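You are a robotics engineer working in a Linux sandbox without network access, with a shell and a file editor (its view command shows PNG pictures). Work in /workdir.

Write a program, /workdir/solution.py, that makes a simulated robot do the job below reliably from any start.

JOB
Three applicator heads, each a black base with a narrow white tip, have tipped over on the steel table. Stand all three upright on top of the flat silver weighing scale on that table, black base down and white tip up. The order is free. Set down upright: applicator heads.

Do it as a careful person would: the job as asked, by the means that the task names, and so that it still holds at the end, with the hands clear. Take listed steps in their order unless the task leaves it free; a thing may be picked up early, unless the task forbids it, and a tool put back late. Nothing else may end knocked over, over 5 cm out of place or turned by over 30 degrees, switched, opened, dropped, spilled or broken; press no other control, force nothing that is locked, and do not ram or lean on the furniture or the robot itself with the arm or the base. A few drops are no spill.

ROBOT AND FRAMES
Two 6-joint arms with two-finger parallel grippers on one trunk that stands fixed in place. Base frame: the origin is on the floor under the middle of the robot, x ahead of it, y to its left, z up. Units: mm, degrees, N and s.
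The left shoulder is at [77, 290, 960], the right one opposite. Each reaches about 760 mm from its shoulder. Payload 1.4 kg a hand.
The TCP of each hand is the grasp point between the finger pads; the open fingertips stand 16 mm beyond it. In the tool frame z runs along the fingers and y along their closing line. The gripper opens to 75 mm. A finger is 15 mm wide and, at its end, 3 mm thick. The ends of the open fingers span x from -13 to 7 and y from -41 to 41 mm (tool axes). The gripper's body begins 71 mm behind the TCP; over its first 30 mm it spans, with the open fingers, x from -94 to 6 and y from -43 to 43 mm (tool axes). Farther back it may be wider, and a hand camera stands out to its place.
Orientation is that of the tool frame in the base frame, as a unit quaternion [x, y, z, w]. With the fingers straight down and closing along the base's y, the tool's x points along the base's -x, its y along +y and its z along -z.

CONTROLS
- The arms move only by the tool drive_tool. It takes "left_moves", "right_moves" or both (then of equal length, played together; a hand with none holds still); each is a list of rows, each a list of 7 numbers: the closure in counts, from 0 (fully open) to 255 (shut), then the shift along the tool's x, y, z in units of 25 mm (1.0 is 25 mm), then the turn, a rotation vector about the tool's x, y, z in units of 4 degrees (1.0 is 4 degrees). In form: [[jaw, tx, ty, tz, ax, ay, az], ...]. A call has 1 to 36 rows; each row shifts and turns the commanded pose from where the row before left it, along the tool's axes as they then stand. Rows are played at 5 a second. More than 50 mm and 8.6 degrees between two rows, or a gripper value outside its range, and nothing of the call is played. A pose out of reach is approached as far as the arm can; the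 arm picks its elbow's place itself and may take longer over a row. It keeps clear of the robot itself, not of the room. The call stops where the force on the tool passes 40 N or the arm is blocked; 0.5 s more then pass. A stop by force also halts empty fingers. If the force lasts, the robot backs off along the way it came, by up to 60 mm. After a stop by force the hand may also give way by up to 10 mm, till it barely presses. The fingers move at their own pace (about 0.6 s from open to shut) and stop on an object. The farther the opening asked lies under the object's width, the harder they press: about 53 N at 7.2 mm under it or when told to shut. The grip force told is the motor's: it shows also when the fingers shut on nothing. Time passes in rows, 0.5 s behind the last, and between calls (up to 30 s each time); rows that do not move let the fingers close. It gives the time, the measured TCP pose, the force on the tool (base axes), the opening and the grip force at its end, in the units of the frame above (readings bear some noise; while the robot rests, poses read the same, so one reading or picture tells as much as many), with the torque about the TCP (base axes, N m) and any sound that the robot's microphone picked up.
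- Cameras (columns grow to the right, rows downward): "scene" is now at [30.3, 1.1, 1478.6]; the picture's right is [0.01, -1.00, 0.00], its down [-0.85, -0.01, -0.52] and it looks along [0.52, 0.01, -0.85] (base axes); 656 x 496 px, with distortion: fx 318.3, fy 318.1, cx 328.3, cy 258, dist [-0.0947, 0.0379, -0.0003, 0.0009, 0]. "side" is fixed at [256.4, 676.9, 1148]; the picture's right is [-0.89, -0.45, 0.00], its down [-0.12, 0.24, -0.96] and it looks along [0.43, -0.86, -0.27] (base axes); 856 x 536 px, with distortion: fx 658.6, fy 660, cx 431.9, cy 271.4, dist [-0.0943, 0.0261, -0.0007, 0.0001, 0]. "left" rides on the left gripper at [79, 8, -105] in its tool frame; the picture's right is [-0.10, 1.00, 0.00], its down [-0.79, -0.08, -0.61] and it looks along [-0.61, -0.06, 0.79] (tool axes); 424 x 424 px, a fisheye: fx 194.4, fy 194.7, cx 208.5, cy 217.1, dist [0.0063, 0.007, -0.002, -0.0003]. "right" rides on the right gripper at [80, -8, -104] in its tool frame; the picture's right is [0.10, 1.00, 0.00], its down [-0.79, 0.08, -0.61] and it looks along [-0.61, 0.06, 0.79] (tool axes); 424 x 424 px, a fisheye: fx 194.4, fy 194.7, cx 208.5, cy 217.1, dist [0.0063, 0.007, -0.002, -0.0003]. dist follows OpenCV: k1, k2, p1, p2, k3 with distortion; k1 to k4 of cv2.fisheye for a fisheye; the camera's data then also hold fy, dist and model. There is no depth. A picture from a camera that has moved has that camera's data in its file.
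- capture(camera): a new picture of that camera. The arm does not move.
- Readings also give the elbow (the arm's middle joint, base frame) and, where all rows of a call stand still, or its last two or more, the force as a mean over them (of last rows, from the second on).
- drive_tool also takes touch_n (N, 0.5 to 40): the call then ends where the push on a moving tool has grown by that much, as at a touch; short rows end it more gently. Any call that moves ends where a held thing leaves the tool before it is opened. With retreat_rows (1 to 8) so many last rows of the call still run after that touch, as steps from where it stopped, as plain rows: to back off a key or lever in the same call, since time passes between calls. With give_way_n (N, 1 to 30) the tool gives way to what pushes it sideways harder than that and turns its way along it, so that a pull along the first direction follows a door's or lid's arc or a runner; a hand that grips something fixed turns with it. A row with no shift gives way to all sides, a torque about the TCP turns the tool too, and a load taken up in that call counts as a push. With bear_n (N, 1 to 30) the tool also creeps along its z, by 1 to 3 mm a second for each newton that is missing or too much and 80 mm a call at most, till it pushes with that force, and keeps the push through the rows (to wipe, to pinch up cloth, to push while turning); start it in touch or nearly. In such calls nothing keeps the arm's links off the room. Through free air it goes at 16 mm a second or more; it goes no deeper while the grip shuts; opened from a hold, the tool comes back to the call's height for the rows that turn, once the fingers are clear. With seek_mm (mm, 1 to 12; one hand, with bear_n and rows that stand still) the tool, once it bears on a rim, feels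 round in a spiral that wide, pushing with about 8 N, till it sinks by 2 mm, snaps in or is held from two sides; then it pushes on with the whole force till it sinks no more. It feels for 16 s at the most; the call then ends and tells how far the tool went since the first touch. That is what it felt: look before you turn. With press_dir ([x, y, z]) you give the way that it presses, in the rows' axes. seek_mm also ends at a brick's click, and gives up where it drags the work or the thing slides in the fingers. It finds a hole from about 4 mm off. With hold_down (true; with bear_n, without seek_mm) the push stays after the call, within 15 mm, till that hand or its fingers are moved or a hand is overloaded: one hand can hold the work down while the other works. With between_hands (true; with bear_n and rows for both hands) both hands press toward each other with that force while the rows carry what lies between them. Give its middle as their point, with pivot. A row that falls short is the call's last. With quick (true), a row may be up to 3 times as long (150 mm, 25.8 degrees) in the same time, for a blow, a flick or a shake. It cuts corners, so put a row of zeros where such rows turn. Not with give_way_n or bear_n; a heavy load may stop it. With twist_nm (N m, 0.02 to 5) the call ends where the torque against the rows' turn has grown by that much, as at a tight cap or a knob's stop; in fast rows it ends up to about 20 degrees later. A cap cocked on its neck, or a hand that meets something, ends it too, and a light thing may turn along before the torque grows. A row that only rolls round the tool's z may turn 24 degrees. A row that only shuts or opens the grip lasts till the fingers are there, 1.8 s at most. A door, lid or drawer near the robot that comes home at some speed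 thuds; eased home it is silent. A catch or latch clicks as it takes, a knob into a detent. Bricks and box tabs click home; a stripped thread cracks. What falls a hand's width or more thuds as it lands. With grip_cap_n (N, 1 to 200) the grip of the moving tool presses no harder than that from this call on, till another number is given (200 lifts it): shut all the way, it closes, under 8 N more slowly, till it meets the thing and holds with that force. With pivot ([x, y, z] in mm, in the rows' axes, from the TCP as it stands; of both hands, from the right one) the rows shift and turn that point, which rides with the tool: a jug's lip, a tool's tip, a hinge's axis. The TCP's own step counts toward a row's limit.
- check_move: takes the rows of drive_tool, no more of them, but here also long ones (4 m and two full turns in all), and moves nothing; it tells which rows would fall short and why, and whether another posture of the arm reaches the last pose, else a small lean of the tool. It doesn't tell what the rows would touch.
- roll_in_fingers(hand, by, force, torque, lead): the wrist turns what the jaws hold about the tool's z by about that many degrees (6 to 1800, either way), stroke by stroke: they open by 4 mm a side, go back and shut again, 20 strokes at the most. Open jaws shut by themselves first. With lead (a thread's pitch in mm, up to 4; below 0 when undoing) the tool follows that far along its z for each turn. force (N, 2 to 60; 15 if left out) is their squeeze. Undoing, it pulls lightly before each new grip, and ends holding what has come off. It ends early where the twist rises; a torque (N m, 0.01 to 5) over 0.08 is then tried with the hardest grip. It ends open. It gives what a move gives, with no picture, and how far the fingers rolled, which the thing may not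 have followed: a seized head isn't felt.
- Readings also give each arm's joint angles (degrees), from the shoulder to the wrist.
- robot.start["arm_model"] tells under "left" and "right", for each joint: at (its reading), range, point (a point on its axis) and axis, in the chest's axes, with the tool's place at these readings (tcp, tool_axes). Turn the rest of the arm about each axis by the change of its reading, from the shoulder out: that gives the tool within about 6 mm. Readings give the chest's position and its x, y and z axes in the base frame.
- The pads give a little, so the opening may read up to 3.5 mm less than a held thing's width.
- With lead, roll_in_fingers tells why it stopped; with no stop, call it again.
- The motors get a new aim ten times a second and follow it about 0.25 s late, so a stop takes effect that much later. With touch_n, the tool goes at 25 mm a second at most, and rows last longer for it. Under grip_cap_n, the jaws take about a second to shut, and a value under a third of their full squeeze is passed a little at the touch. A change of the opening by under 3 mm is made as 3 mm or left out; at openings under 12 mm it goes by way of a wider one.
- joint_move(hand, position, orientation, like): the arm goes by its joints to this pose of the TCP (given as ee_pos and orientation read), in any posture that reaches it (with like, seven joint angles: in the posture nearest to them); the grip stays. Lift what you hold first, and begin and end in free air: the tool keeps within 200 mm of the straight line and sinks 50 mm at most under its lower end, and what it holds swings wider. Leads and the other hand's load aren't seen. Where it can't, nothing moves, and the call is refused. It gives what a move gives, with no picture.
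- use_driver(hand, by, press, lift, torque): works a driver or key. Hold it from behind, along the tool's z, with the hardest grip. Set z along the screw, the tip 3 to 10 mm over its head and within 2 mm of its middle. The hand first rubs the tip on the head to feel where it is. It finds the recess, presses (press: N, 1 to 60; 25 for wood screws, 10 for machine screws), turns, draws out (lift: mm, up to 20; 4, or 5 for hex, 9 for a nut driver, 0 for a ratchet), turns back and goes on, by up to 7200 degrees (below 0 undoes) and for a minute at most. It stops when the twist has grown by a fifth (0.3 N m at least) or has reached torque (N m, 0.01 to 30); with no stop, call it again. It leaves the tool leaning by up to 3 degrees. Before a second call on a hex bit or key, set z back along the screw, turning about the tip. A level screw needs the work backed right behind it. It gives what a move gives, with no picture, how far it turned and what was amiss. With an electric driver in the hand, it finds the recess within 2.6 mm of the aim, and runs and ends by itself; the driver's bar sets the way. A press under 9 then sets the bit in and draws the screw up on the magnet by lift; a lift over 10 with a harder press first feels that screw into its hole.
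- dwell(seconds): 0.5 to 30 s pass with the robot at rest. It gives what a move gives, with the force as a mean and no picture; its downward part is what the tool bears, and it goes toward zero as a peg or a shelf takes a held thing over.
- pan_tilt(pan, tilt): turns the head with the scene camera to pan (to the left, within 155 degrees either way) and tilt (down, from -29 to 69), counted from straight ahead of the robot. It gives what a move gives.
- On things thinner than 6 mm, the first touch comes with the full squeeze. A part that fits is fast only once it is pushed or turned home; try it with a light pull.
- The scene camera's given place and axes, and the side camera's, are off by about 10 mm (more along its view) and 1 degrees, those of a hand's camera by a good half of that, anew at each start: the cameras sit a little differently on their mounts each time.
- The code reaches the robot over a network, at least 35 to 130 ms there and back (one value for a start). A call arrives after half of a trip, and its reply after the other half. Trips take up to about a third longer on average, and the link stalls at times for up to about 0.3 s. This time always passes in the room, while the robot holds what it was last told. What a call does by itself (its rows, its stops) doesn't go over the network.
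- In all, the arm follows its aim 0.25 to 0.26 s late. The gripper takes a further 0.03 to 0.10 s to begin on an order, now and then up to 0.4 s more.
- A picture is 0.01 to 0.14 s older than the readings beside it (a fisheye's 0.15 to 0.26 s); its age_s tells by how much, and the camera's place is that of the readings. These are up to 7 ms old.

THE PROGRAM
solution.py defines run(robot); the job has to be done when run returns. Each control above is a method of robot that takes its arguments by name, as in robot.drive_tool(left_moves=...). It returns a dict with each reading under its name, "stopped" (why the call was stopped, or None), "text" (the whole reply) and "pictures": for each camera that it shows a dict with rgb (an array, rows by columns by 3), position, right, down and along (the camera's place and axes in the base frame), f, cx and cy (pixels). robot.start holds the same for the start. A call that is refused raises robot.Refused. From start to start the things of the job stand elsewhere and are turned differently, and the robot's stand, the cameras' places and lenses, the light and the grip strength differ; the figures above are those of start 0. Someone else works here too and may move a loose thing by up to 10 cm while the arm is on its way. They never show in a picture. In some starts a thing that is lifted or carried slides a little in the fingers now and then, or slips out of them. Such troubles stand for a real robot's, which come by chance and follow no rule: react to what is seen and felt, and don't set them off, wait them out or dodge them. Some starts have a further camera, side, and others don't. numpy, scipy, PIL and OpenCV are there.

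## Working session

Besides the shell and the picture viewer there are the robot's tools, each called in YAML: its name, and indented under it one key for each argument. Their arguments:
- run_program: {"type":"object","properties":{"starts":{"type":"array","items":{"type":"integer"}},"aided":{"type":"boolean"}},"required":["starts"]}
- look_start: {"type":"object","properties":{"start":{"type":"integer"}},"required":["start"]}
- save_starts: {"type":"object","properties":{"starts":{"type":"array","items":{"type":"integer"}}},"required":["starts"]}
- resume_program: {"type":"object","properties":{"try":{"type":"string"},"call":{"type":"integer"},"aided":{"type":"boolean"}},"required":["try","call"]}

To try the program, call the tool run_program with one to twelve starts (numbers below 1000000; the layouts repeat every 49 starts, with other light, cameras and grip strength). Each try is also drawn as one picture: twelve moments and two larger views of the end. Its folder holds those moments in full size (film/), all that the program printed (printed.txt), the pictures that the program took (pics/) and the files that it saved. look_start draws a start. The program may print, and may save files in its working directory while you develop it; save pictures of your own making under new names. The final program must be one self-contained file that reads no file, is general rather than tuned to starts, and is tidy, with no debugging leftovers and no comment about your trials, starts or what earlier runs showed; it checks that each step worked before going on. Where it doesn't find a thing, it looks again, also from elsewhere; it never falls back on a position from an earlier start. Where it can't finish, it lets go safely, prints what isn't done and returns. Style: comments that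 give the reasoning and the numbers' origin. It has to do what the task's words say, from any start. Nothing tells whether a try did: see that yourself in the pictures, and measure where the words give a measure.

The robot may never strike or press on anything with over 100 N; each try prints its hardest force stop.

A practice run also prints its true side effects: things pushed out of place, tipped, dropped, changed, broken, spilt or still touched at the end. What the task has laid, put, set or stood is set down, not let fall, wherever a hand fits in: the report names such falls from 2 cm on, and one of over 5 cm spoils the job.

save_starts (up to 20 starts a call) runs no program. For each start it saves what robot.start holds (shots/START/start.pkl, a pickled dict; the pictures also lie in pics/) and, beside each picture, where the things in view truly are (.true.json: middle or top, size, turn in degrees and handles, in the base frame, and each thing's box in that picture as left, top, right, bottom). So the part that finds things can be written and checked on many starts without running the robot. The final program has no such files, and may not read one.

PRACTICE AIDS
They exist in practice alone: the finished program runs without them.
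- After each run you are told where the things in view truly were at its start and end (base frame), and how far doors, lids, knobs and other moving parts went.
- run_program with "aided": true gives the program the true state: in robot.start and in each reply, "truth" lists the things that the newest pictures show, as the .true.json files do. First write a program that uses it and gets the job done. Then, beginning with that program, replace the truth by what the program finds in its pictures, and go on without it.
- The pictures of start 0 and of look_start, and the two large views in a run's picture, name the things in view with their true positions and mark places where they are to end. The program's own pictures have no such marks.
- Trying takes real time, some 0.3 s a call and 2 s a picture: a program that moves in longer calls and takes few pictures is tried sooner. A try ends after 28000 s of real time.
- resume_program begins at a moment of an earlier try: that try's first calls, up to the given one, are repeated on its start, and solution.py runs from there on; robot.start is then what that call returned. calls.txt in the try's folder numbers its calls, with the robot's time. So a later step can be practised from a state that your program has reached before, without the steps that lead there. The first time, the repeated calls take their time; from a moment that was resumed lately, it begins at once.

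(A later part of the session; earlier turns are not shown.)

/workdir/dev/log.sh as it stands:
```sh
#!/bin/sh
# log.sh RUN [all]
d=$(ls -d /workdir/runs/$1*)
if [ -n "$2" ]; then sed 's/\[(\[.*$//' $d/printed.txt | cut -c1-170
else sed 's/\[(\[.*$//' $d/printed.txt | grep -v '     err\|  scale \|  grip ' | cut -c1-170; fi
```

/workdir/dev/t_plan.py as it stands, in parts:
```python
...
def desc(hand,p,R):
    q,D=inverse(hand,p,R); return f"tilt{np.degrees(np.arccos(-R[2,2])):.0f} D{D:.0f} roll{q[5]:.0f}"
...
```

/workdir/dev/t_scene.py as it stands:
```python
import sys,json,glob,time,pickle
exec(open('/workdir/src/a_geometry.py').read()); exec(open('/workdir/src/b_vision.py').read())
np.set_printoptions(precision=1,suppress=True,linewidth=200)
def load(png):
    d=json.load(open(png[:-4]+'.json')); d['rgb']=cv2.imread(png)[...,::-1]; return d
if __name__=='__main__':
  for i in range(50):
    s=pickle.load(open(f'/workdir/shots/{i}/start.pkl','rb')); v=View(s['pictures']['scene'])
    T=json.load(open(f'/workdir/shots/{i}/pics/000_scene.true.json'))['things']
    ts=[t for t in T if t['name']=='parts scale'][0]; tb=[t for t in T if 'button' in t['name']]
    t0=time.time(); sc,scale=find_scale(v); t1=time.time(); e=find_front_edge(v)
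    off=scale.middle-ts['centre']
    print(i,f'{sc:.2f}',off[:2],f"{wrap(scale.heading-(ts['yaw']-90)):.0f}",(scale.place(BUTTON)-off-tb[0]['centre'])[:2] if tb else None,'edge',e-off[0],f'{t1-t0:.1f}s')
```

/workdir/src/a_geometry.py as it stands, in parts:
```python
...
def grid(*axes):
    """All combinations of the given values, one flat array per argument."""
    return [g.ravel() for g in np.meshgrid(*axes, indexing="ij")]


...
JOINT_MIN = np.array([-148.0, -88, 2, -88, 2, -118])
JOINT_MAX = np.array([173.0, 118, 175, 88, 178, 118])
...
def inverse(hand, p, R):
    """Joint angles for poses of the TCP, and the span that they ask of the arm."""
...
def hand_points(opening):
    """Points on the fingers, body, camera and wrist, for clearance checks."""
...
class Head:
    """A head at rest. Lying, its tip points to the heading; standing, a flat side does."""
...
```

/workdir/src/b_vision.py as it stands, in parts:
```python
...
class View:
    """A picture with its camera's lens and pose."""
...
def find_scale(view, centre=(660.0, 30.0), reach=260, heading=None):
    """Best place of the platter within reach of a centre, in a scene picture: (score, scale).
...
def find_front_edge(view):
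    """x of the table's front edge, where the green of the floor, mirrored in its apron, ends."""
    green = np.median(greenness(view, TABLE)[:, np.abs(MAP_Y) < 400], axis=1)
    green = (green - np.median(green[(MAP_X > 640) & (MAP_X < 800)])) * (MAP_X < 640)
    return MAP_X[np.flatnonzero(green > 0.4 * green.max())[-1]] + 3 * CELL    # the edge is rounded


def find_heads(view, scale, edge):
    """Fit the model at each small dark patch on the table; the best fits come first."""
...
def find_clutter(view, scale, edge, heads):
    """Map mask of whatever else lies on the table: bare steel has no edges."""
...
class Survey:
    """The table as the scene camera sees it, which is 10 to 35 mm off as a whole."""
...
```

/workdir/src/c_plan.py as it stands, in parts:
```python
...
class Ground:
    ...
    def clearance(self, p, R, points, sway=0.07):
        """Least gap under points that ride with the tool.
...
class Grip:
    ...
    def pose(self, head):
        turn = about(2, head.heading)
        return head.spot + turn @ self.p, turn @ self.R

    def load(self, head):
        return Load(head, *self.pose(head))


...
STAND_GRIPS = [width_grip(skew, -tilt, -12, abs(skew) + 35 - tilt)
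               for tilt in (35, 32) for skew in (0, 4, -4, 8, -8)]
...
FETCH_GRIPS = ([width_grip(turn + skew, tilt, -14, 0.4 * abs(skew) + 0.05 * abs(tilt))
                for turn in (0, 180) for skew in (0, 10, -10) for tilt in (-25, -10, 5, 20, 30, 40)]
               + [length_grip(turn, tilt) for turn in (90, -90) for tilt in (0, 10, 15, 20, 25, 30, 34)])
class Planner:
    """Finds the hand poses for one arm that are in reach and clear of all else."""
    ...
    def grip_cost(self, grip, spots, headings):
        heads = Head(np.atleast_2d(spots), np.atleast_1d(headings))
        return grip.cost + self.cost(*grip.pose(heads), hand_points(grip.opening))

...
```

```bash
cd /workdir; dev/log.sh 009_start994 | grep -v 'fit .*STANDING' | head -60; echo; dev/log.sh 009_start1022 | grep -v 'fit '; echo;  dev/log.sh 009_start981 | grep -v 'fit '; echo;  dev/log.sh 009_start1010 | grep -v 'fit '
```

```text
[  4     8] SURVEY edge 548.0 ['[661.  -55.8 800. ] h-88', '[761.9 -54.5 800. ] h-88', '[690.3 266.8 800. ] h-85'] 
[  6    15]    fit 0.94 [653.1 -76.4 795.5] h-89 d [ -7.9 -20.6  -4.5] lean [-0.1  0.4] 
[  7    15]   inspected right [653.1 -76.4 795.5] h-89 offset [ -7.9 -20.6  -4.5]
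[  7    15] DRAG right w0.0 tilt42 cost0 [-53. -10.  -0.]
[  9    22]    fit 0.94 [652.7 -80.1 798.1] h-89 d [-0.4 -3.7  2.6] lean [-0.4  0.4] 
[ 11    24]    fit 0.79 [654.9 -83.8 797.4] h-88 d [ 2.2 -3.7 -0.7] lean [-0.8 -0.5] 
[ 11    24]   in place, miss [-3.  -1.6 23.5]
[ 16    36] SURVEY edge 548.0 ['[602.7 -57.9 800. ] h-97', '[761.9 -54.6 800. ] h-88', '[690.5 266.8 800. ] h-85'] 
[ 18    42]    fit 0.93 [594.2 -78.  795.8] h-100 d [-0.6  0.5  0.4] lean [-1.5  0.3] 
[ 19    42]   inspected right [594.2 -78.  795.8] h-100 offset [ -8.5 -20.   -4.2]
[ 19    42] STAND right w30.6 tilt32 cost7
[ 19    42]   spot [657.1  70.3 813.8] az32 tilt56 of 65 inset50
[ 21    49]    fit 0.88 [592.4 -83.1 801.9] h-100 d [-1.8 -5.1  6. ] lean [-0.   0.2] 
[ 23    51]    fit 0.91 [593.  -84.1 803.6] h-101 d [ 0.7 -1.   1.7] lean [0.  0.2] 
[ 26    54]    fit 0.83 [592.5 -83.1 802.8] h-100 d [-0.5  1.1 -0.7] lean [0.9 0.5] 
[ 26    54]   in place, miss [-0.1 -0.9  0.8]
[ 29    59]   spot [657.1  70.3 813.8] az17 tilt58 of 67 inset50
[ 32    67]    fit 0.90 [592.8 -84.3 801.6] h-98 d [ 0.3 -1.2 -1.3] lean [2.6 0.3] 
[ 32    67]   spot [645.8  78.8 813.8] az3 tilt66 of 69 inset60
[ 39    77]    touch True [2.2 0.4 5.1]
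[ 42    81]    fit 0.93 [664.8  79.2 814.1] h-9 d [19.   0.4  0.3] lean [ 2.9 -0.3] 
[ 44    87] SURVEY edge 548.0 ['[762.1 -54.3 800. ] h-88', '[690.4 267.  800. ] h-85', '[654.6 105.6 818. ] h-5 STANDING DONE'] 
[ 46    94]    fit 0.86 [757.8 -74.6 797.4] h-87 d [ 4.2 -0.3  1.6] lean [-2.5  1. ] 
[ 47    94]   inspected right [757.8 -74.6 797.4] h-87 offset [ -4.3 -20.4  -2.6]
[ 47    94] DRAG right w0.0 tilt60 cost0 [-154.1    5.7   -0. ]
[ 49   100]    fit 0.78 [756.1 -82.9 797.7] h-88 d [-1.7 -8.3  0.3] lean [-1.1 -0.9] 
[ 51   102]    fit 0.83 [755.8 -85.3 798. ] h-90 d [-0.3 -2.4  0.3] lean [ 1.3 -0.1] 
[ 51   102]   in place, miss [-2.2  0.9 23.5]
[ 56   118] SURVEY edge 548.0 ['[615.  -50.6 800. ] h-70', '[690.5 266.9 800. ] h-85', '[654.7 105.5 818. ] h-5 STANDING DONE'] 
[ 58   124]    fit 0.92 [608.4 -68.4 794. ] h-70 d [-2.3  2.6 -3.4] lean [-0.4  0.5] 
[ 59   124]   inspected right [608.4 -68.4 794. ] h-70 offset [ -6.6 -17.8  -6. ]
[ 59   124] DRAG right w0.0 tilt42 cost0 [-19.  -17.7  -0. ]
[ 61   128]    fit 0.92 [607.5 -75.3 800.2] h-71 d [-0.9 -6.9  6.1] lean [0.6 0.7] 
[ 63   130]    fit 0.86 [606.6 -76.6 800.1] h-71 d [-1.  -1.4 -0. ] lean [-0.   0.7] 
[ 63   130]   in place, miss [-2.2  1.7 22.8]
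[ 68   142] SURVEY edge 548.0 ['[582.2 -72.2 800. ] h-66', '[690.4 266.8 800. ] h-85', '[654.7 105.5 818. ] h-6 STANDING DONE'] 
[ 70   148]    fit 0.93 [574.9 -90.3 794.5] h-65 d [-0.6 -0.3  0.5] lean [-0.7  0.8] 
[ 71   148]   inspected right [574.9 -90.3 794.5] h-65 offset [ -7.2 -18.1  -5.5]
Setback: this arm has no way to move the head.
[ 74   154] SURVEY edge 548.0 ['[582.1 -72.2 800. ] h-65', '[690.5 266.8 800. ] h-85', '[654.6 105.4 818. ] h-5 STANDING DONE'] 
[ 76   160]    fit 0.97 [685.7 236.9 803.8] h-91 d [  2.5 -11.8   9.3] lean [-0.7 -0.7] 
[ 77   160]   inspected left [685.7 236.9 803.8] h-91 offset [ -4.7 -29.9   3.8]
[ 77   160] DRAG left w0.0 tilt42 cost0 [-82.5   8.3  -0. ]
[ 79   166]    fit 0.93 [684.2 233.4 810.9] h-91 d [-1.6 -3.6  7.1] lean [-0.6 -0.9] 
[ 81   168]    fit 0.84 [682.9 232.7 810.4] h-91 d [-1.3 -0.7 -0.5] lean [-0.5 -1.4] 
[ 84   171]    fit 0.81 [683.  232.6 810.2] h-91 d [ 0.1 -0.1 -0.1] lean [-0.7 -1.5] 
[ 84   171]   in place, miss [-0.3  0.1 20.1]
[ 89   185] SURVEY edge 548.0 ['[582.2 -72.2 800. ] h-66', '[600.3 276.9 800. ] h-94', '[654.6 105.5 818. ] h-5 STANDING DONE'] 
[ 91   190]    fit 0.99 [594.9 250.3 801.5] h-96 d [-0.7  3.3 -2.3] lean [ 0.1 -0.2] 
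[ 92   190]   inspected left [594.9 250.3 801.5] h-96 offset [ -5.4 -26.5   1.5]
[ 92   190] FETCH left w43.7 tilt25 cost12 -> [606.6 320.  801.5] h-110
[ 94   193]    fit 0.96 [595.8 247.9 805.3] h-96 d [ 0.9 -2.4  3.8] lean [0.8 0.1] 
[ 96   195]    fit 0.97 [594.1 246.3 804.5] h-96 d [-1.7 -1.6 -0.8] lean [0.3 0.4] 
[ 99   198]    fit 0.85 [593.8 245.9 804.6] h-96 d [-0.3 -0.3  0.1] lean [0.2 0.2] 
[ 99   198]   in place, miss [-1.3  0.5  0.2]
[108   213]    touch True [ 0.6 -0.4  0.2]
[112   220] SURVEY edge 546.0 ['[582.1 -72.2 800. ] h-66', '[610.1 344.2 800. ] h-107', '[654.8 105.6 818. ] h-6 STANDING DONE'] 
[114   225]    fit 0.98 [606.6 317.6 798.7] h-109 d [ 1.9  0.  -2.7] lean [0.7 0.3] 
[115   225]   inspected left [606.6 317.6 798.7] h-109 offset [ -3.5 -26.5  -1.3]
[115   225] STAND left w30.6 tilt35 cost0

[  4     8] SURVEY edge 550.0 ['[702.3 242.4 800. ] h-88', '[666.  -83.1 800. ] h-88', '[769.6 -84.2 800. ] h-90'] 
[  7    14]   inspected right [658.6 -74.8 795.1] h-89 offset [-7.4  8.3 -4.9]
[  7    14] DRAG right w0.0 tilt42 cost0 [-56.  -10.5  -0. ]
[ 11    22]   in place, miss [ 1.2  0.5 21.6]
[ 16    35] SURVEY edge 548.0 ['[702.4 242.4 800. ] h-88', '[602.2 -78.7 800. ] h-104', '[769.6 -84.2 800. ] h-89'] 
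[ 19    41]   inspected right [593.4 -73.  796.3] h-104 offset [-8.7  5.8 -3.7]
[ 19    41] STAND right w30.6 tilt32 cost11
[ 19    41]   spot [653.2  59.7 814.3] az16 tilt58 of 64 inset70
[ 26    53]   in place, miss [1.9 1.9 2.9]
[ 29    59]   spot [653.2  59.7 814.3] az16 tilt59 of 65 inset70
[ 32    66]   spot [653.2  59.7 814.3] az16 tilt58 of 64 inset70
[ 37    73]    touch True [ 2.8  1.5 13.8]
[ 42    83] SURVEY edge 550.0 ['[702.4 242.3 800. ] h-88', '[769.6 -84.2 800. ] h-89', '[673.5  52.8 818. ] h23 STANDING DONE'] 
[ 45    90]   inspected right [760.6 -73.7 802.9] h-90 offset [-9.  10.4  2.9]
[ 45    90] DRAG right w0.0 tilt60 cost0 [-159.6  -22.1   -0. ]
[ 49    98]   in place, miss [ 0.1  1.7 16.5]
[ 54   114] SURVEY edge 550.0 ['[603.  -95.2 800. ] h-95', '[702.4 242.4 800. ] h-88', '[673.4  52.8 818. ] h22 STANDING DONE'] 
[ 57   120]   inspected right [597.5 -89.2 794. ] h-94 offset [-5.6  6.1 -6. ]
Setback: this arm has no way to move the head.
[ 60   126] SURVEY edge 548.0 ['[603.1 -95.2 800. ] h-95', '[702.3 242.5 800. ] h-88', '[673.4  52.7 818. ] h22 STANDING DONE'] 
[ 63   132]   inspected left [684.7 237.3 808.3] h-91 offset [-17.6  -5.2   8.3]
[ 63   132] DRAG left w0.0 tilt42 cost0 [-94.3   9.5  -0. ]
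[ 67   140]   in place, miss [-0.5  2.  23.5]
[ 72   155] SURVEY edge 548.0 ['[603.2 -95.3 800. ] h-94', '[596.  256.1 800. ] h-102', '[673.4  52.8 818. ] h22 STANDING DONE'] 
[ 75   160]   inspected left [580.5 251.2 806.3] h-102 offset [-15.5  -4.9   6.3]
[ 75   160] FETCH left w30.6 tilt40 cost6 -> [596.5 335.  806.3] h-110
[ 82   170]   in place, miss [-1.2  0.6  1.6]
[ 89   183]    touch True [ 0.3 -0.3  4.6]
[ 93   191] SURVEY edge 550.0 ['[603.1 -95.2 800. ] h-95', '[673.4  52.8 818. ] h22 STANDING DONE', '[609.5 330.6 800. ] h-112'] 
[ 96   196]   inspected left [592.4 327.8 805.4] h-113 offset [-17.1  -2.8   5.4]
[ 96   196] STAND left w30.6 tilt35 cost0
[ 96   196]   spot [613.9 124.8 823.4] az-18 tilt62 of 65 inset60
[103   208]   in place, miss [0.8 1.2 1.2]
[106   214]   spot [613.9 124.8 823.4] az-18 tilt61 of 64 inset60
[109   221]   spot [613.9 124.8 823.4] az-18 tilt61 of 64 inset60
[114   228]    touch True [1.8 0.  8.9]
[119   236] SURVEY edge 550.0 ['[603.1 -95.2 800. ] h-95', '[673.3  52.8 818. ] h22 STANDING DONE', '[636.1 129.4 818. ] h-15 STANDING DONE'] 
[122   242]   inspected right [596.5 -88.7 793.8] h-94 offset [-6.6  6.5 -6.2]
Setback: this arm has no way to move the head.
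[125   249] SURVEY edge 550.0 ['[603.3 -95.2 800. ] h-94', '[673.4  52.8 818. ] h21 STANDING DONE', '[635.9 129.1 818. ] h-14 STANDING DONE'] 
Not done: 1 of the 3 heads could not be stood upright on the scale.
[125   249] end

[  4     9] SURVEY edge 540.0 ['[ 654.2 -165.4  800. ] h-90', '[ 755.3 -164.9  800. ] h-89', '[685.3 158.4 800. ] h-88'] 
[  7    15]   inspected right [ 653.7 -177.2  806.2] h-88 offset [ -0.5 -11.8   6.2]
[  7    15] FETCH right w43.7 tilt34 cost18 -> [ 579.5 -155.   806.2] h-100
[ 15    25]   in place, miss [-1.7 -0.6  1. ]
[ 23    38]    touch True [ 0.8 -0.7 -0.3]
[ 27    47] SURVEY edge 540.0 ['[ 580.7 -146.2  800. ] h-101', '[ 755.2 -164.8  800. ] h-89', '[685.3 158.4 800. ] h-88'] 
[ 30    52]   inspected right [ 579.5 -156.1  805.9] h-101 offset [-1.2 -9.9  5.9]
[ 30    52] STAND right w30.6 tilt35 cost0
[ 30    52]   spot [681.9  11.1 823.9] az27 tilt55 of 64 inset60
[ 37    64]   in place, miss [-1.2  1.6  1.2]
[ 40    70]   spot [681.9  11.1 823.9] az27 tilt56 of 65 inset60
[ 43    78]   spot [685.6   1.8 823.9] az26 tilt54 of 66 inset70
[ 50    87]    touch True [8.1 3.5 6.8]
[ 55    97] SURVEY edge 540.0 ['[ 755.2 -164.8  800. ] h-89', '[685.2 158.4 800. ] h-88', '[699.   22.3 818. ] h26 STANDING DONE'] 
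[ 58   104]   inspected right [ 752.9 -178.5  811.5] h-88 offset [ -2.3 -13.7  11.5]
[ 58   104] DRAG right w0.0 tilt57 cost0 [-167.2    0.2   -0. ]
[ 62   112]   in place, miss [-1.5  1.5 22.8]
[ 67   128] SURVEY edge 540.0 ['[685.2 158.4 800. ] h-88', '[ 593.7 -164.1  800. ] h-57', '[699.   22.3 818. ] h25 STANDING DONE'] 
[ 70   134]   inspected right [ 593.9 -173.7  805.4] h-56 offset [ 0.2 -9.5  5.4]
[ 70   134] FETCH right w43.7 tilt30 cost15 -> [ 580.2 -155.   805.4] h-100
[ 77   142]   in place, miss [-1.3  1.2  1.7]
[ 86   158]    touch True [ 1.5 -0.3  1.8]
[ 90   166] SURVEY edge 540.0 ['[ 577.7 -145.   800. ] h-101', '[685.1 158.4 800. ] h-88', '[699.1  22.2 818. ] h26 STANDING DONE'] 
[ 93   171]   inspected right [ 577.6 -154.1  804.9] h-101 offset [-0.1 -9.2  4.9]
[ 93   171] STAND right w30.6 tilt35 cost0
[ 93   171]   spot [668.4 -58.8 822.9] az22 tilt55 of 64 inset50
[100   183]   in place, miss [-0.  -2.1  1.7]
[103   189]   spot [668.4 -58.8 822.9] az22 tilt56 of 65 inset50
[106   196]   spot [668.4 -58.8 822.9] az22 tilt54 of 66 inset50
[113   206]    touch True [4.6 1.  5.3]
[118   215] SURVEY edge 540.0 ['[685.1 158.4 800. ] h-88', '[678.6 -44.4 818. ] h32 STANDING DONE', '[699.3  22.  818. ] h29 STANDING DONE'] 
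[121   222]   inspected left [684.5 132.6 785.7] h-88 offset [ -0.7 -25.8 -14.3]
[121   222] DRAG left w0.0 tilt42 cost0 [-85.1  22.8  -0. ]
[128   234]   in place, miss [ 0.6 -0.2 20.6]
[133   249] SURVEY edge 540.0 ['[590.6 183.1 800. ] h-73', '[699.1  22.3 818. ] h27 STANDING DONE', '[678.6 -44.4 818. ] h32 STANDING DONE'] 
[136   254]   inspected left [592.8 161.5 785.9] h-69 offset [  2.2 -21.6 -14.1]
[136   254] FETCH left w43.7 tilt34 cost18 -> [618.2 260.  785.9] h-120
[143   263]   in place, miss [ 1.5 -1.3  4.6]
   STOP t: 268.0
left_ee_pos: [595.8, 165.6, 806.5]
left_orientation: [-0.145, 0.942, 0.076, 0.294]
left_contact_force: [0.2, -0.5, 0.3]
left_mean force: [-0.26, -0.47, 2.4]
left_moment: [-0.01, 0.01, 0.01]
left_grip_width: 0.0
left_finger_force: 32.3
left_joint angles: [18.6, 54.5, 0.0, 67.9, 29.9, 112.7, 30.4]
left_elbow: [283.0, 224.8, 1113.0]
right_ee_pos: [299.2, -429.2, 975.7]
right_orientation: [0.169, 0.969, -0.03, 0.176]
right_contact_force: [0.9, -0.1, -0.6]
right_mean force: [1.44, -0.43, 0.27]
right_moment: [-0.02, 0.0, -0.04]
right_grip_width: 0.0
right_finger_force: 0.1
right_joint angle
Setback: the left arm stopped: stopped in row 7 (left hand): the held thing left the tool; the commanded pose is now the measured one.
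   STOP t: 269.0
left_ee_pos: [595.3, 164.9, 807.9]
left_orientation: [-0.144, 0.942, 0.076, 0.292]
left_contact_force: [-0.1, 0.8, 0.3]
left_moment: [0.0, 0.01, 0.01]
left_grip_width: 0.0
left_finger_force: 32.9
left_joint angles: [18.7, 54.5, 0.0, 67.4, 30.5, 112.7, 30.4]
left_elbow: [283.0, 224.8, 1113.0]
right_ee_pos: [299.2, -429.2, 975.7]
right_orientation: [0.169, 0.969, -0.03, 0.176]
right_contact_force: [-0.2, 0.2, -0.2]
right_moment: [-0.02, -0.03, -0.03]
right_grip_width: 0.0
right_finger_force: 0.1
right_joint angles: [-29.0, -9.4, 0.0, 114.1, 54.9, 86.7, -8.6]
right_elbow: [39.9, -288.9, 
Setback: the left arm stopped: stopped in row 1 (left hand): the held thing left the tool; the commanded pose is now the measured one.
   STOP t: 278.0
left_ee_pos: [300.3, 431.0, 976.4]
left_orientation: [-0.171, 0.969, 0.033, 0.177]
left_contact_force: [-2.7, -1.8, -2.9]
left_moment: [0.05, -0.03, 0.01]
left_grip_width: 0.0
left_finger_force: 10.9
left_joint angles: [-29.0, -9.2, 0.0, 113.9, 54.8, 87.0, -8.5]
left_elbow: [39.9, 289.0, 1220.9]
right_ee_pos: [299.1, -429.2, 975.7]
right_orientation: [0.169, 0.969, -0.03, 0.176]
right_contact_force: [0.6, 0.6, 0.3]
right_moment: [0.01, -0.01, -0.03]
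right_grip_width: 0.0
right_finger_force: 0.1
right_joint angles: [-29.0, -9.4, 0.0, 114.1, 54.9, 86.6, -8.6]
right_elbow: [39.9, -288.9,
[150   278] SURVEY edge 540.0 ['[567.7 158.8 800. ] h-107', '[699.1  22.3 818. ] h28 STANDING DONE', '[678.6 -44.4 818. ] h32 STANDING DONE'] 
[153   284]   inspected left [571.7 135.7 784.5] h-104 offset [  4.  -23.1 -15.5]
[153   284] FETCH left w43.7 tilt25 cost12 -> [608.  260.  784.5] h-120
[164   296]   in place, miss [-0.4 -0.8  6. ]
[171   308]    touch True [0.3 0.7 6.7]
[175   317] SURVEY edge 540.0 ['[604.1 291.3 800. ] h-121', '[678.6 -44.4 818. ] h32 STANDING DONE', '[699.   22.2 818. ] h25 STANDING DONE'] 
[178   322]   inspected left [604.8 265.4 792.3] h-118 offset [  0.7 -25.8  -7.7]
[178   322] STAND left w30.6 tilt35 cost0
[178   322]   spot [633.7 -14.3 810.3] az-29 tilt55 of 58 inset50
[189   340]   in place, miss [-1.1  2.8  4.1]
[192   346]   spot [633.7 -14.3 810.3] az-29 tilt57 of 60 inset50
[195   352]   spot [633.7 -14.3 810.3] az-29 tilt57 of 60 inset50
[204   365]    touch True [ 1.3 -1.6 -5.7]
[209   374] SURVEY edge 540.0 ['[631.8  -4.  818. ] h-28 STANDING DONE', '[699.4  21.9 818. ] h29 STANDING DONE', '[678.7 -44.4 818. ] h31 STANDING DONE'] 
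All three heads stand upright on the scale.
[209   374] end

[  4     8] SURVEY edge 492.0 ['[604.2 -83.3 800. ] h-90', '[704.2 -84.8 800. ] h-88', '[643.  234.5 800. ] h-90'] 
[  7    14]   inspected right [598.7 -76.1 794.5] h-88 offset [-5.5  7.1 -5.5]
[  7    14] FETCH right w43.7 tilt34 cost18 -> [562.5 -50.  794.5] h-90
[ 14    23]   in place, miss [ 1.3 -1.1  2.5]
[ 22    36]    touch True [2.3 0.7 2.7]
[ 26    45] SURVEY edge 492.0 ['[704.1 -84.6 800. ] h-89', '[642.9 234.8 800. ] h-90', '[570.1 -57.7 800. ] h-92'] 
[ 29    51]   inspected right [565.3 -49.6 794.3] h-90 offset [-4.8  8.1 -5.7]
[ 29    51] STAND right w30.6 tilt35 cost0
[ 29    51]   spot [607.2  85.1 812.3] az50 tilt57 of 63 inset50
[ 36    62]   in place, miss [-0.   0.8  1. ]
[ 39    68]   spot [587.2  95.1 812.3] az7 tilt61 of 64 inset60
[ 43    81]   spot [587.2  95.1 812.3] az7 tilt61 of 64 inset60
[ 45    88]   spot [587.2  95.1 812.3] az7 tilt63 of 66 inset60
[ 52    97]    touch True [3.  2.7 5. ]
[ 57   108] SURVEY edge 492.0 ['[704.1 -84.6 800. ] h-89', '[643.  234.8 800. ] h-89', '[596.8  90.4 818. ] h8 STANDING DONE'] 
[ 60   114]   inspected right [704.3 -74.7 793.3] h-84 offset [ 0.3  9.9 -6.7]
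[ 60   114] DRAG right w0.0 tilt54 cost0 [-139.3  -22.7   -0. ]
[ 64   122]   in place, miss [-0.3 -0.9 21.7]
[ 69   137] SURVEY edge 492.0 ['[643.  234.8 800. ] h-89', '[ 566.8 -102.7  800. ] h-56', '[596.8  90.4 818. ] h8 STANDING DONE'] 
[ 72   143]   inspected right [565.2 -94.  792.3] h-50 offset [-1.6  8.7 -7.7]
[ 72   143] FETCH right w43.7 tilt30 cost15 -> [566.4 -50.  792.3] h-90
[ 79   151]   in place, miss [-0.6 -0.6  1.9]
[ 88   166]    touch True [-0.3  0.4  1.4]
[ 92   175] SURVEY edge 492.0 ['[643.  234.8 800. ] h-89', '[569.4 -59.3 800. ] h-92', '[596.8  90.4 818. ] h7 STANDING DONE'] 
[ 95   180]   inspected right [564.2 -51.6 794.1] h-90 offset [-5.3  7.6 -5.9]
[ 95   180] STAND right w30.6 tilt35 cost0
[ 95   180]   spot [526.7  84.6 812.1] az39 tilt59 of 62 inset50
[102   192]   in place, miss [-0.2 -0.  -0.1]
[105   198]   spot [526.7  84.6 812.1] az39 tilt61 of 64 inset50
[108   205]   spot [526.7  84.6 812.1] az39 tilt62 of 65 inset50
[114   214]    touch True [1.6 1.  5.4]
[119   223] SURVEY edge 492.0 ['[643.  234.8 800. ] h-90', '[596.9  90.4 818. ] h9 STANDING DONE', '[533.6  80.3 818. ] h38 STANDING DONE'] 
[122   229]   inspected left [629.6 235.7 791. ] h-91 offset [-13.4   0.9  -9. ]
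[122   229] DRAG left w0.0 tilt42 cost0 [-64.6  19.1  -0. ]
[126   238]   in place, miss [ 1.5 -0.3 22.8]
[131   252] SURVEY edge 492.0 ['[567.1 259.3 800. ] h-95', '[596.9  90.4 818. ] h8 STANDING DONE', '[533.6  80.4 818. ] h38 STANDING DONE'] 
[134   257]   inspected left [553.5 258.9 790.6] h-97 offset [-13.6  -0.3  -9.4]
[134   257] FETCH left w30.6 tilt10 cost0 -> [554.4 320.  790.6] h110
[141   268]   in place, miss [-1.3 -0.1  2.4]
[152   292]    touch True [-0.5 -2.5 -1.6]
[156   302] SURVEY edge 492.0 ['[569.3 324.8 800. ] h115', '[596.9  90.4 818. ] h8 STANDING DONE', '[533.7  80.4 818. ] h38 STANDING DONE'] 
[159   306]   inspected left [556.5 322.9 788.2] h115 offset [-12.8  -1.9 -11.8]
[159   306] STAND left w30.6 tilt35 cost0
[159   306]   spot [539.2 155.1 806.2] az-17 tilt59 of 62 inset40
[166   318]   in place, miss [ 0.8 -0.2  1.5]
[169   323]   spot [539.2 155.1 806.2] az-17 tilt59 of 62 inset40
[172   331]   spot [539.2 155.1 806.2] az-17 tilt60 of 63 inset40
[178   339]    touch True [ 4.5 -2.6  6.9]
[183   347] SURVEY edge 492.0 ['[596.9  90.4 818. ] h9 STANDING DONE', '[551.3 152.3 818. ] h-21 STANDING DONE', '[533.5  80.4 818. ] h39 STANDING DONE'] 
All three heads stand upright on the scale.
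[183   347] end
```

```bash
cd /workdir/dev; cat > t8.py <<'EOF'
from t_plan import *
def case(run,idx,off,head):
    d=glob.glob(f'/workdir/runs/{run}*')[0]
    fs=sorted(glob.glob(d+'/pics/*scene.png'),key=lambda f:int(f.split('/')[-1].split('_')[0]))
    v=View(load(fs[idx])); sc=find_scale(v)[1]; e=find_front_edge(v); hs=find_heads(v,sc,e); S=Survey(sc,e,find_clutter(v,sc,e,hs),hs,[h for h in hs if h.standing])
    seen=[h for h in hs if not h.standing][0]
    P=Planner('right',S,np.array(off),seen)
    print(run,sc,e)
    for name,G in (('stand',STAND_GRIPS),('fetch',FETCH_GRIPS)):
        for g in G:
            p,R=g.pose(head); q,D=inverse('right',p,R); room=np.minimum(q-JOINT_MIN,JOINT_MAX-q).min()
            if D<515 and room>0: print(name,g.width,desc('right',p,R),f'room{room:.0f} clear {P.tight.clearance(p,R,hand_points(g.opening)):.1f}',P.grip_cost(g,head.spot,head.heading))
    x,y,h=grid(P.edge+np.arange(16,170,12.),-np.arange(-40,420,15.),np.arange(0,360,10.)); sp=np.c_[x,y,np.full(len(x),P.table)]
    c=P.grip_cost(STAND_GRIPS[0],sp,h); ok=np.isfinite(c)
    for xx in np.unique(x[ok]):
        m=ok&(x==xx); print(xx,{int(hh):(y[m&(h==hh)].min(),y[m&(h==hh)].max()) for hh in np.unique(h[m])})
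    img=np.clip((P.tight.z-795)*8,0,255).astype(np.uint8)[::-1,::-1]; return img
np.set_printoptions(legacy='1.25')
a=case('009_start994',-1,[-6.5,-17.7,-5.8],Head(np.array([575.7,-90,794.2]),-65.))
b=case('009_start1022',-1,[-6.6,6.5,-6.2],Head(np.array([596.5,-88.7,793.8]),-94.))
cv2.imwrite('/tmp/m.png',np.hstack([a,b]))
EOF
python3 t8.py
```

```text
009_start994 Scale(middle=array([670.7, 126.4, 818. ]), heading=8.0) 548.0
fetch 43.7 tilt21 D504 roll-3 room33 clear -0.7 [inf]
fetch 43.7 tilt25 D482 roll-2 room47 clear -0.7 [15.4]
fetch 43.7 tilt30 D461 roll-2 room59 clear -0.7 [15.]
fetch 43.7 tilt34 D443 roll-1 room67 clear -0.7 [17.6]
557.5 {110: (-200.0, -185.0), 120: (-185.0, -140.0), 130: (-185.0, -80.0), 140: (-125.0, -50.0), 250: (-215.0, -200.0), 260: (-110.0, -110.0), 270: (-65.0, -20.0)}
569.5 {120: (-170.0, -155.0), 130: (-170.0, -95.0), 140: (-125.0, -50.0), 270: (-65.0, -20.0)}
581.5 {120: (-170.0, -170.0), 130: (-170.0, -110.0), 140: (-110.0, -80.0)}
593.5 {130: (-170.0, -125.0), 140: (-110.0, -95.0)}
605.5 {140: (-95.0, -95.0)}
009_start1022 Scale(middle=array([649.5,  75.6, 818. ]), heading=263.0) 550.0
stand 30.6 tilt35 D504 roll106 room12 clear -16.5 [inf]
stand 30.6 tilt35 D491 roll111 room7 clear -16.5 [inf]
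stand 30.6 tilt35 D479 roll116 room2 clear -16.5 [inf]
stand 30.6 tilt32 D507 roll106 room12 clear -10.7 [inf]
stand 30.6 tilt32 D495 roll111 room7 clear -10.7 [inf]
stand 30.6 tilt32 D483 roll116 room2 clear -10.7 [inf]
fetch 30.6 tilt25 D515 roll107 room11 clear 1.4 [inf]
fetch 30.6 tilt40 D496 roll-53 room42 clear 0.0 [12.6]
fetch 43.7 tilt25 D497 roll25 room42 clear -0.7 [19.]
fetch 43.7 tilt30 D477 roll25 room54 clear -0.7 [16.8]
fetch 43.7 tilt34 D462 roll25 room62 clear -0.7 [17.6]
559.4 {110: (-200.0, -185.0), 120: (-200.0, -155.0), 130: (-200.0, -125.0), 140: (-125.0, -110.0), 250: (-215.0, -200.0), 260: (-125.0, -110.0), 270: (-65.0, -65.0)}
571.4 {120: (-170.0, -155.0), 130: (-185.0, -140.0), 270: (-65.0, -65.0)}
583.4 {120: (-170.0, -170.0), 130: (-185.0, -140.0)}
595.4 {130: (-185.0, -140.0)}
607.4 {130: (-155.0, -155.0)}
```

View /tmp/m.png

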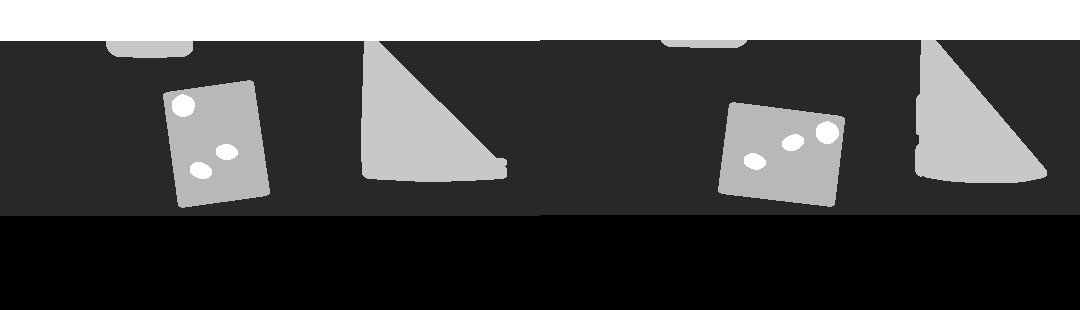

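```bash
cd /workdir/dev; grep -v '  scale ' ../runs/009_start981/printed.txt | awk '/^\[1(3[6-9]|4[0-4]|5[3-9]|6[0-6]) /' | sed 's/(\[69[23].0, 5.0[^)]*), //; s/, (\[673[^)]*)//' | cut -c1-190; python3 show.py 009_start981 138 140 143 155 157 160 164 15
```

```text
[136   254]   inspected left [592.8 161.5 785.9] h-69 offset [  2.2 -21.6 -14.1]
[136   254] FETCH left w43.7 tilt34 cost18 -> [618.2 260.  785.9] h-120
[137   258]      err [ 1.3  1.  -0.2] [-0.2 -0.4 -0. ] at [590.4 159.5 855. ] D478 w59.8 F [-6.5  4.2  0.3]
[138   258]    fit 0.92 [590.  168.  785.8] h-71 d [-2.8  6.5 -0. ] lean [-3.3  2.5] [([587.0, 164.0, 807.0], 17.0, 99)]
[139   260]      err [ 1.1 -2.5  0.2] [-0.  -0.4  0.1] at [587.3 162.7 827.4] D464 w59.8 F [ 5.  -2.3 -0.8]
[140   260]    fit 0.89 [594.3 172.7 785.1] h-72 d [ 4.3  4.6 -0.8] lean [-4.3  2.6] [([587.0, 164.0, 807.0], 17.0, 99)]
[141   262]      err [ 1.3 -0.2  1.5] [ 0.3 -0.3 -0.3] at [591.8 169.6 812.9] D463 w59.8 F [0.2 0.2 1.3]
[142   263]      err [ 1.  -1.5  6.9] [-0.3 -0.3 -0.1] at [591.5 168.3 809.3] D462 w59.6 F [ 0.4 -0.6  5.2]
[143   263]    fit 0.81 [596.1 172.9 785.4] h-73 d [1.9 0.3 0.3] lean [-5.1  2.9] [([587.0, 164.0, 807.0], 17.0, 99)]
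[143   263]   in place, miss [ 1.5 -1.3  4.6]
[153   284]   inspected left [571.7 135.7 784.5] h-104 offset [  4.  -23.1 -15.5]
[153   284] FETCH left w43.7 tilt25 cost12 -> [608.  260.  784.5] h-120
[154   286]      err [-1.5 -1.3  0.3] [ 0.2  0.4 -0.4] at [566.6 133.7 854.4] D474 w59.8 F [-6.8  3.7 -0.1]
[155   286]    fit 0.94 [561.3 142.9 788.1] h-107 d [-10.4   7.2   3.7] lean [-4.9  2.3] [([564.0, 140.0, 807.0], -20.0, 99)]
[156   288]      err [-0.4 -2.4 -0.4] [-0.2 -0.1 -0.1] at [557.3 140.  829.3] D454 w59.8 F [ 5.8 -2.1  0.5]
[157   288]    fit 0.89 [566.1 145.2 786.4] h-106 d [ 4.9  2.3 -1.7] lean [-5.8  2.3] [([564.0, 140.0, 807.0], -20.0, 99)]
[158   290]      err [1.4 1.1 1.2] [ 0.1 -0.1 -0.1] at [564.  145.7 814.2] D455 w59.8 F [-5.   2.3  0.4]
[159   292]      err [0.9 0.6 8.5] [ 0.1 -0.2 -0. ] at [563.5 145.2 812.5] D454 w59.8 F [-1.7  0.5  5.8]
[160   292]    fit 0.80 [566.4 145.6 787.2] h-106 d [0.3 0.4 0.8] lean [-5.4  2.5] [([564.0, 140.0, 807.0], -20.0, 99)]
[161   293]      err [-0.9 -0.4 -4.3] [-0.   0.1 -0.1] at [562.6 144.8 818.2] D456 w59.8 F [-0.4  0.4 -2.5]
[162   294]      err [-0.9  0.5  0.2] [-0.1 -0.1  0.1] at [561.9 145.5 814. ] D453 w59.8 F [-0.3 -0.4  1.3]
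[163   296]      err [-0.4  0.9  7.8] [ 0.  -0.1  0.1] at [562.4 145.9 812.6] D454 w59.8 F [-3.3  0.7  5. ]
[164   296]    fit 0.81 [566.7 145.9 787. ] h-106 d [ 0.3  0.3 -0.2] lean [-4.8  2.2] [([564.0, 140.0, 807.0], -20.0, 99)]
[164   296]   in place, miss [-0.4 -0.8  6. ]
[165   299]    grip 0 -> 43.7
[166   301]      err [0.7 0.7 0. ] [ 0.1 -0.1  0.1] at [565.4 144.3 829.6] D457 w43.7 F [-1.  0. -2.]
```

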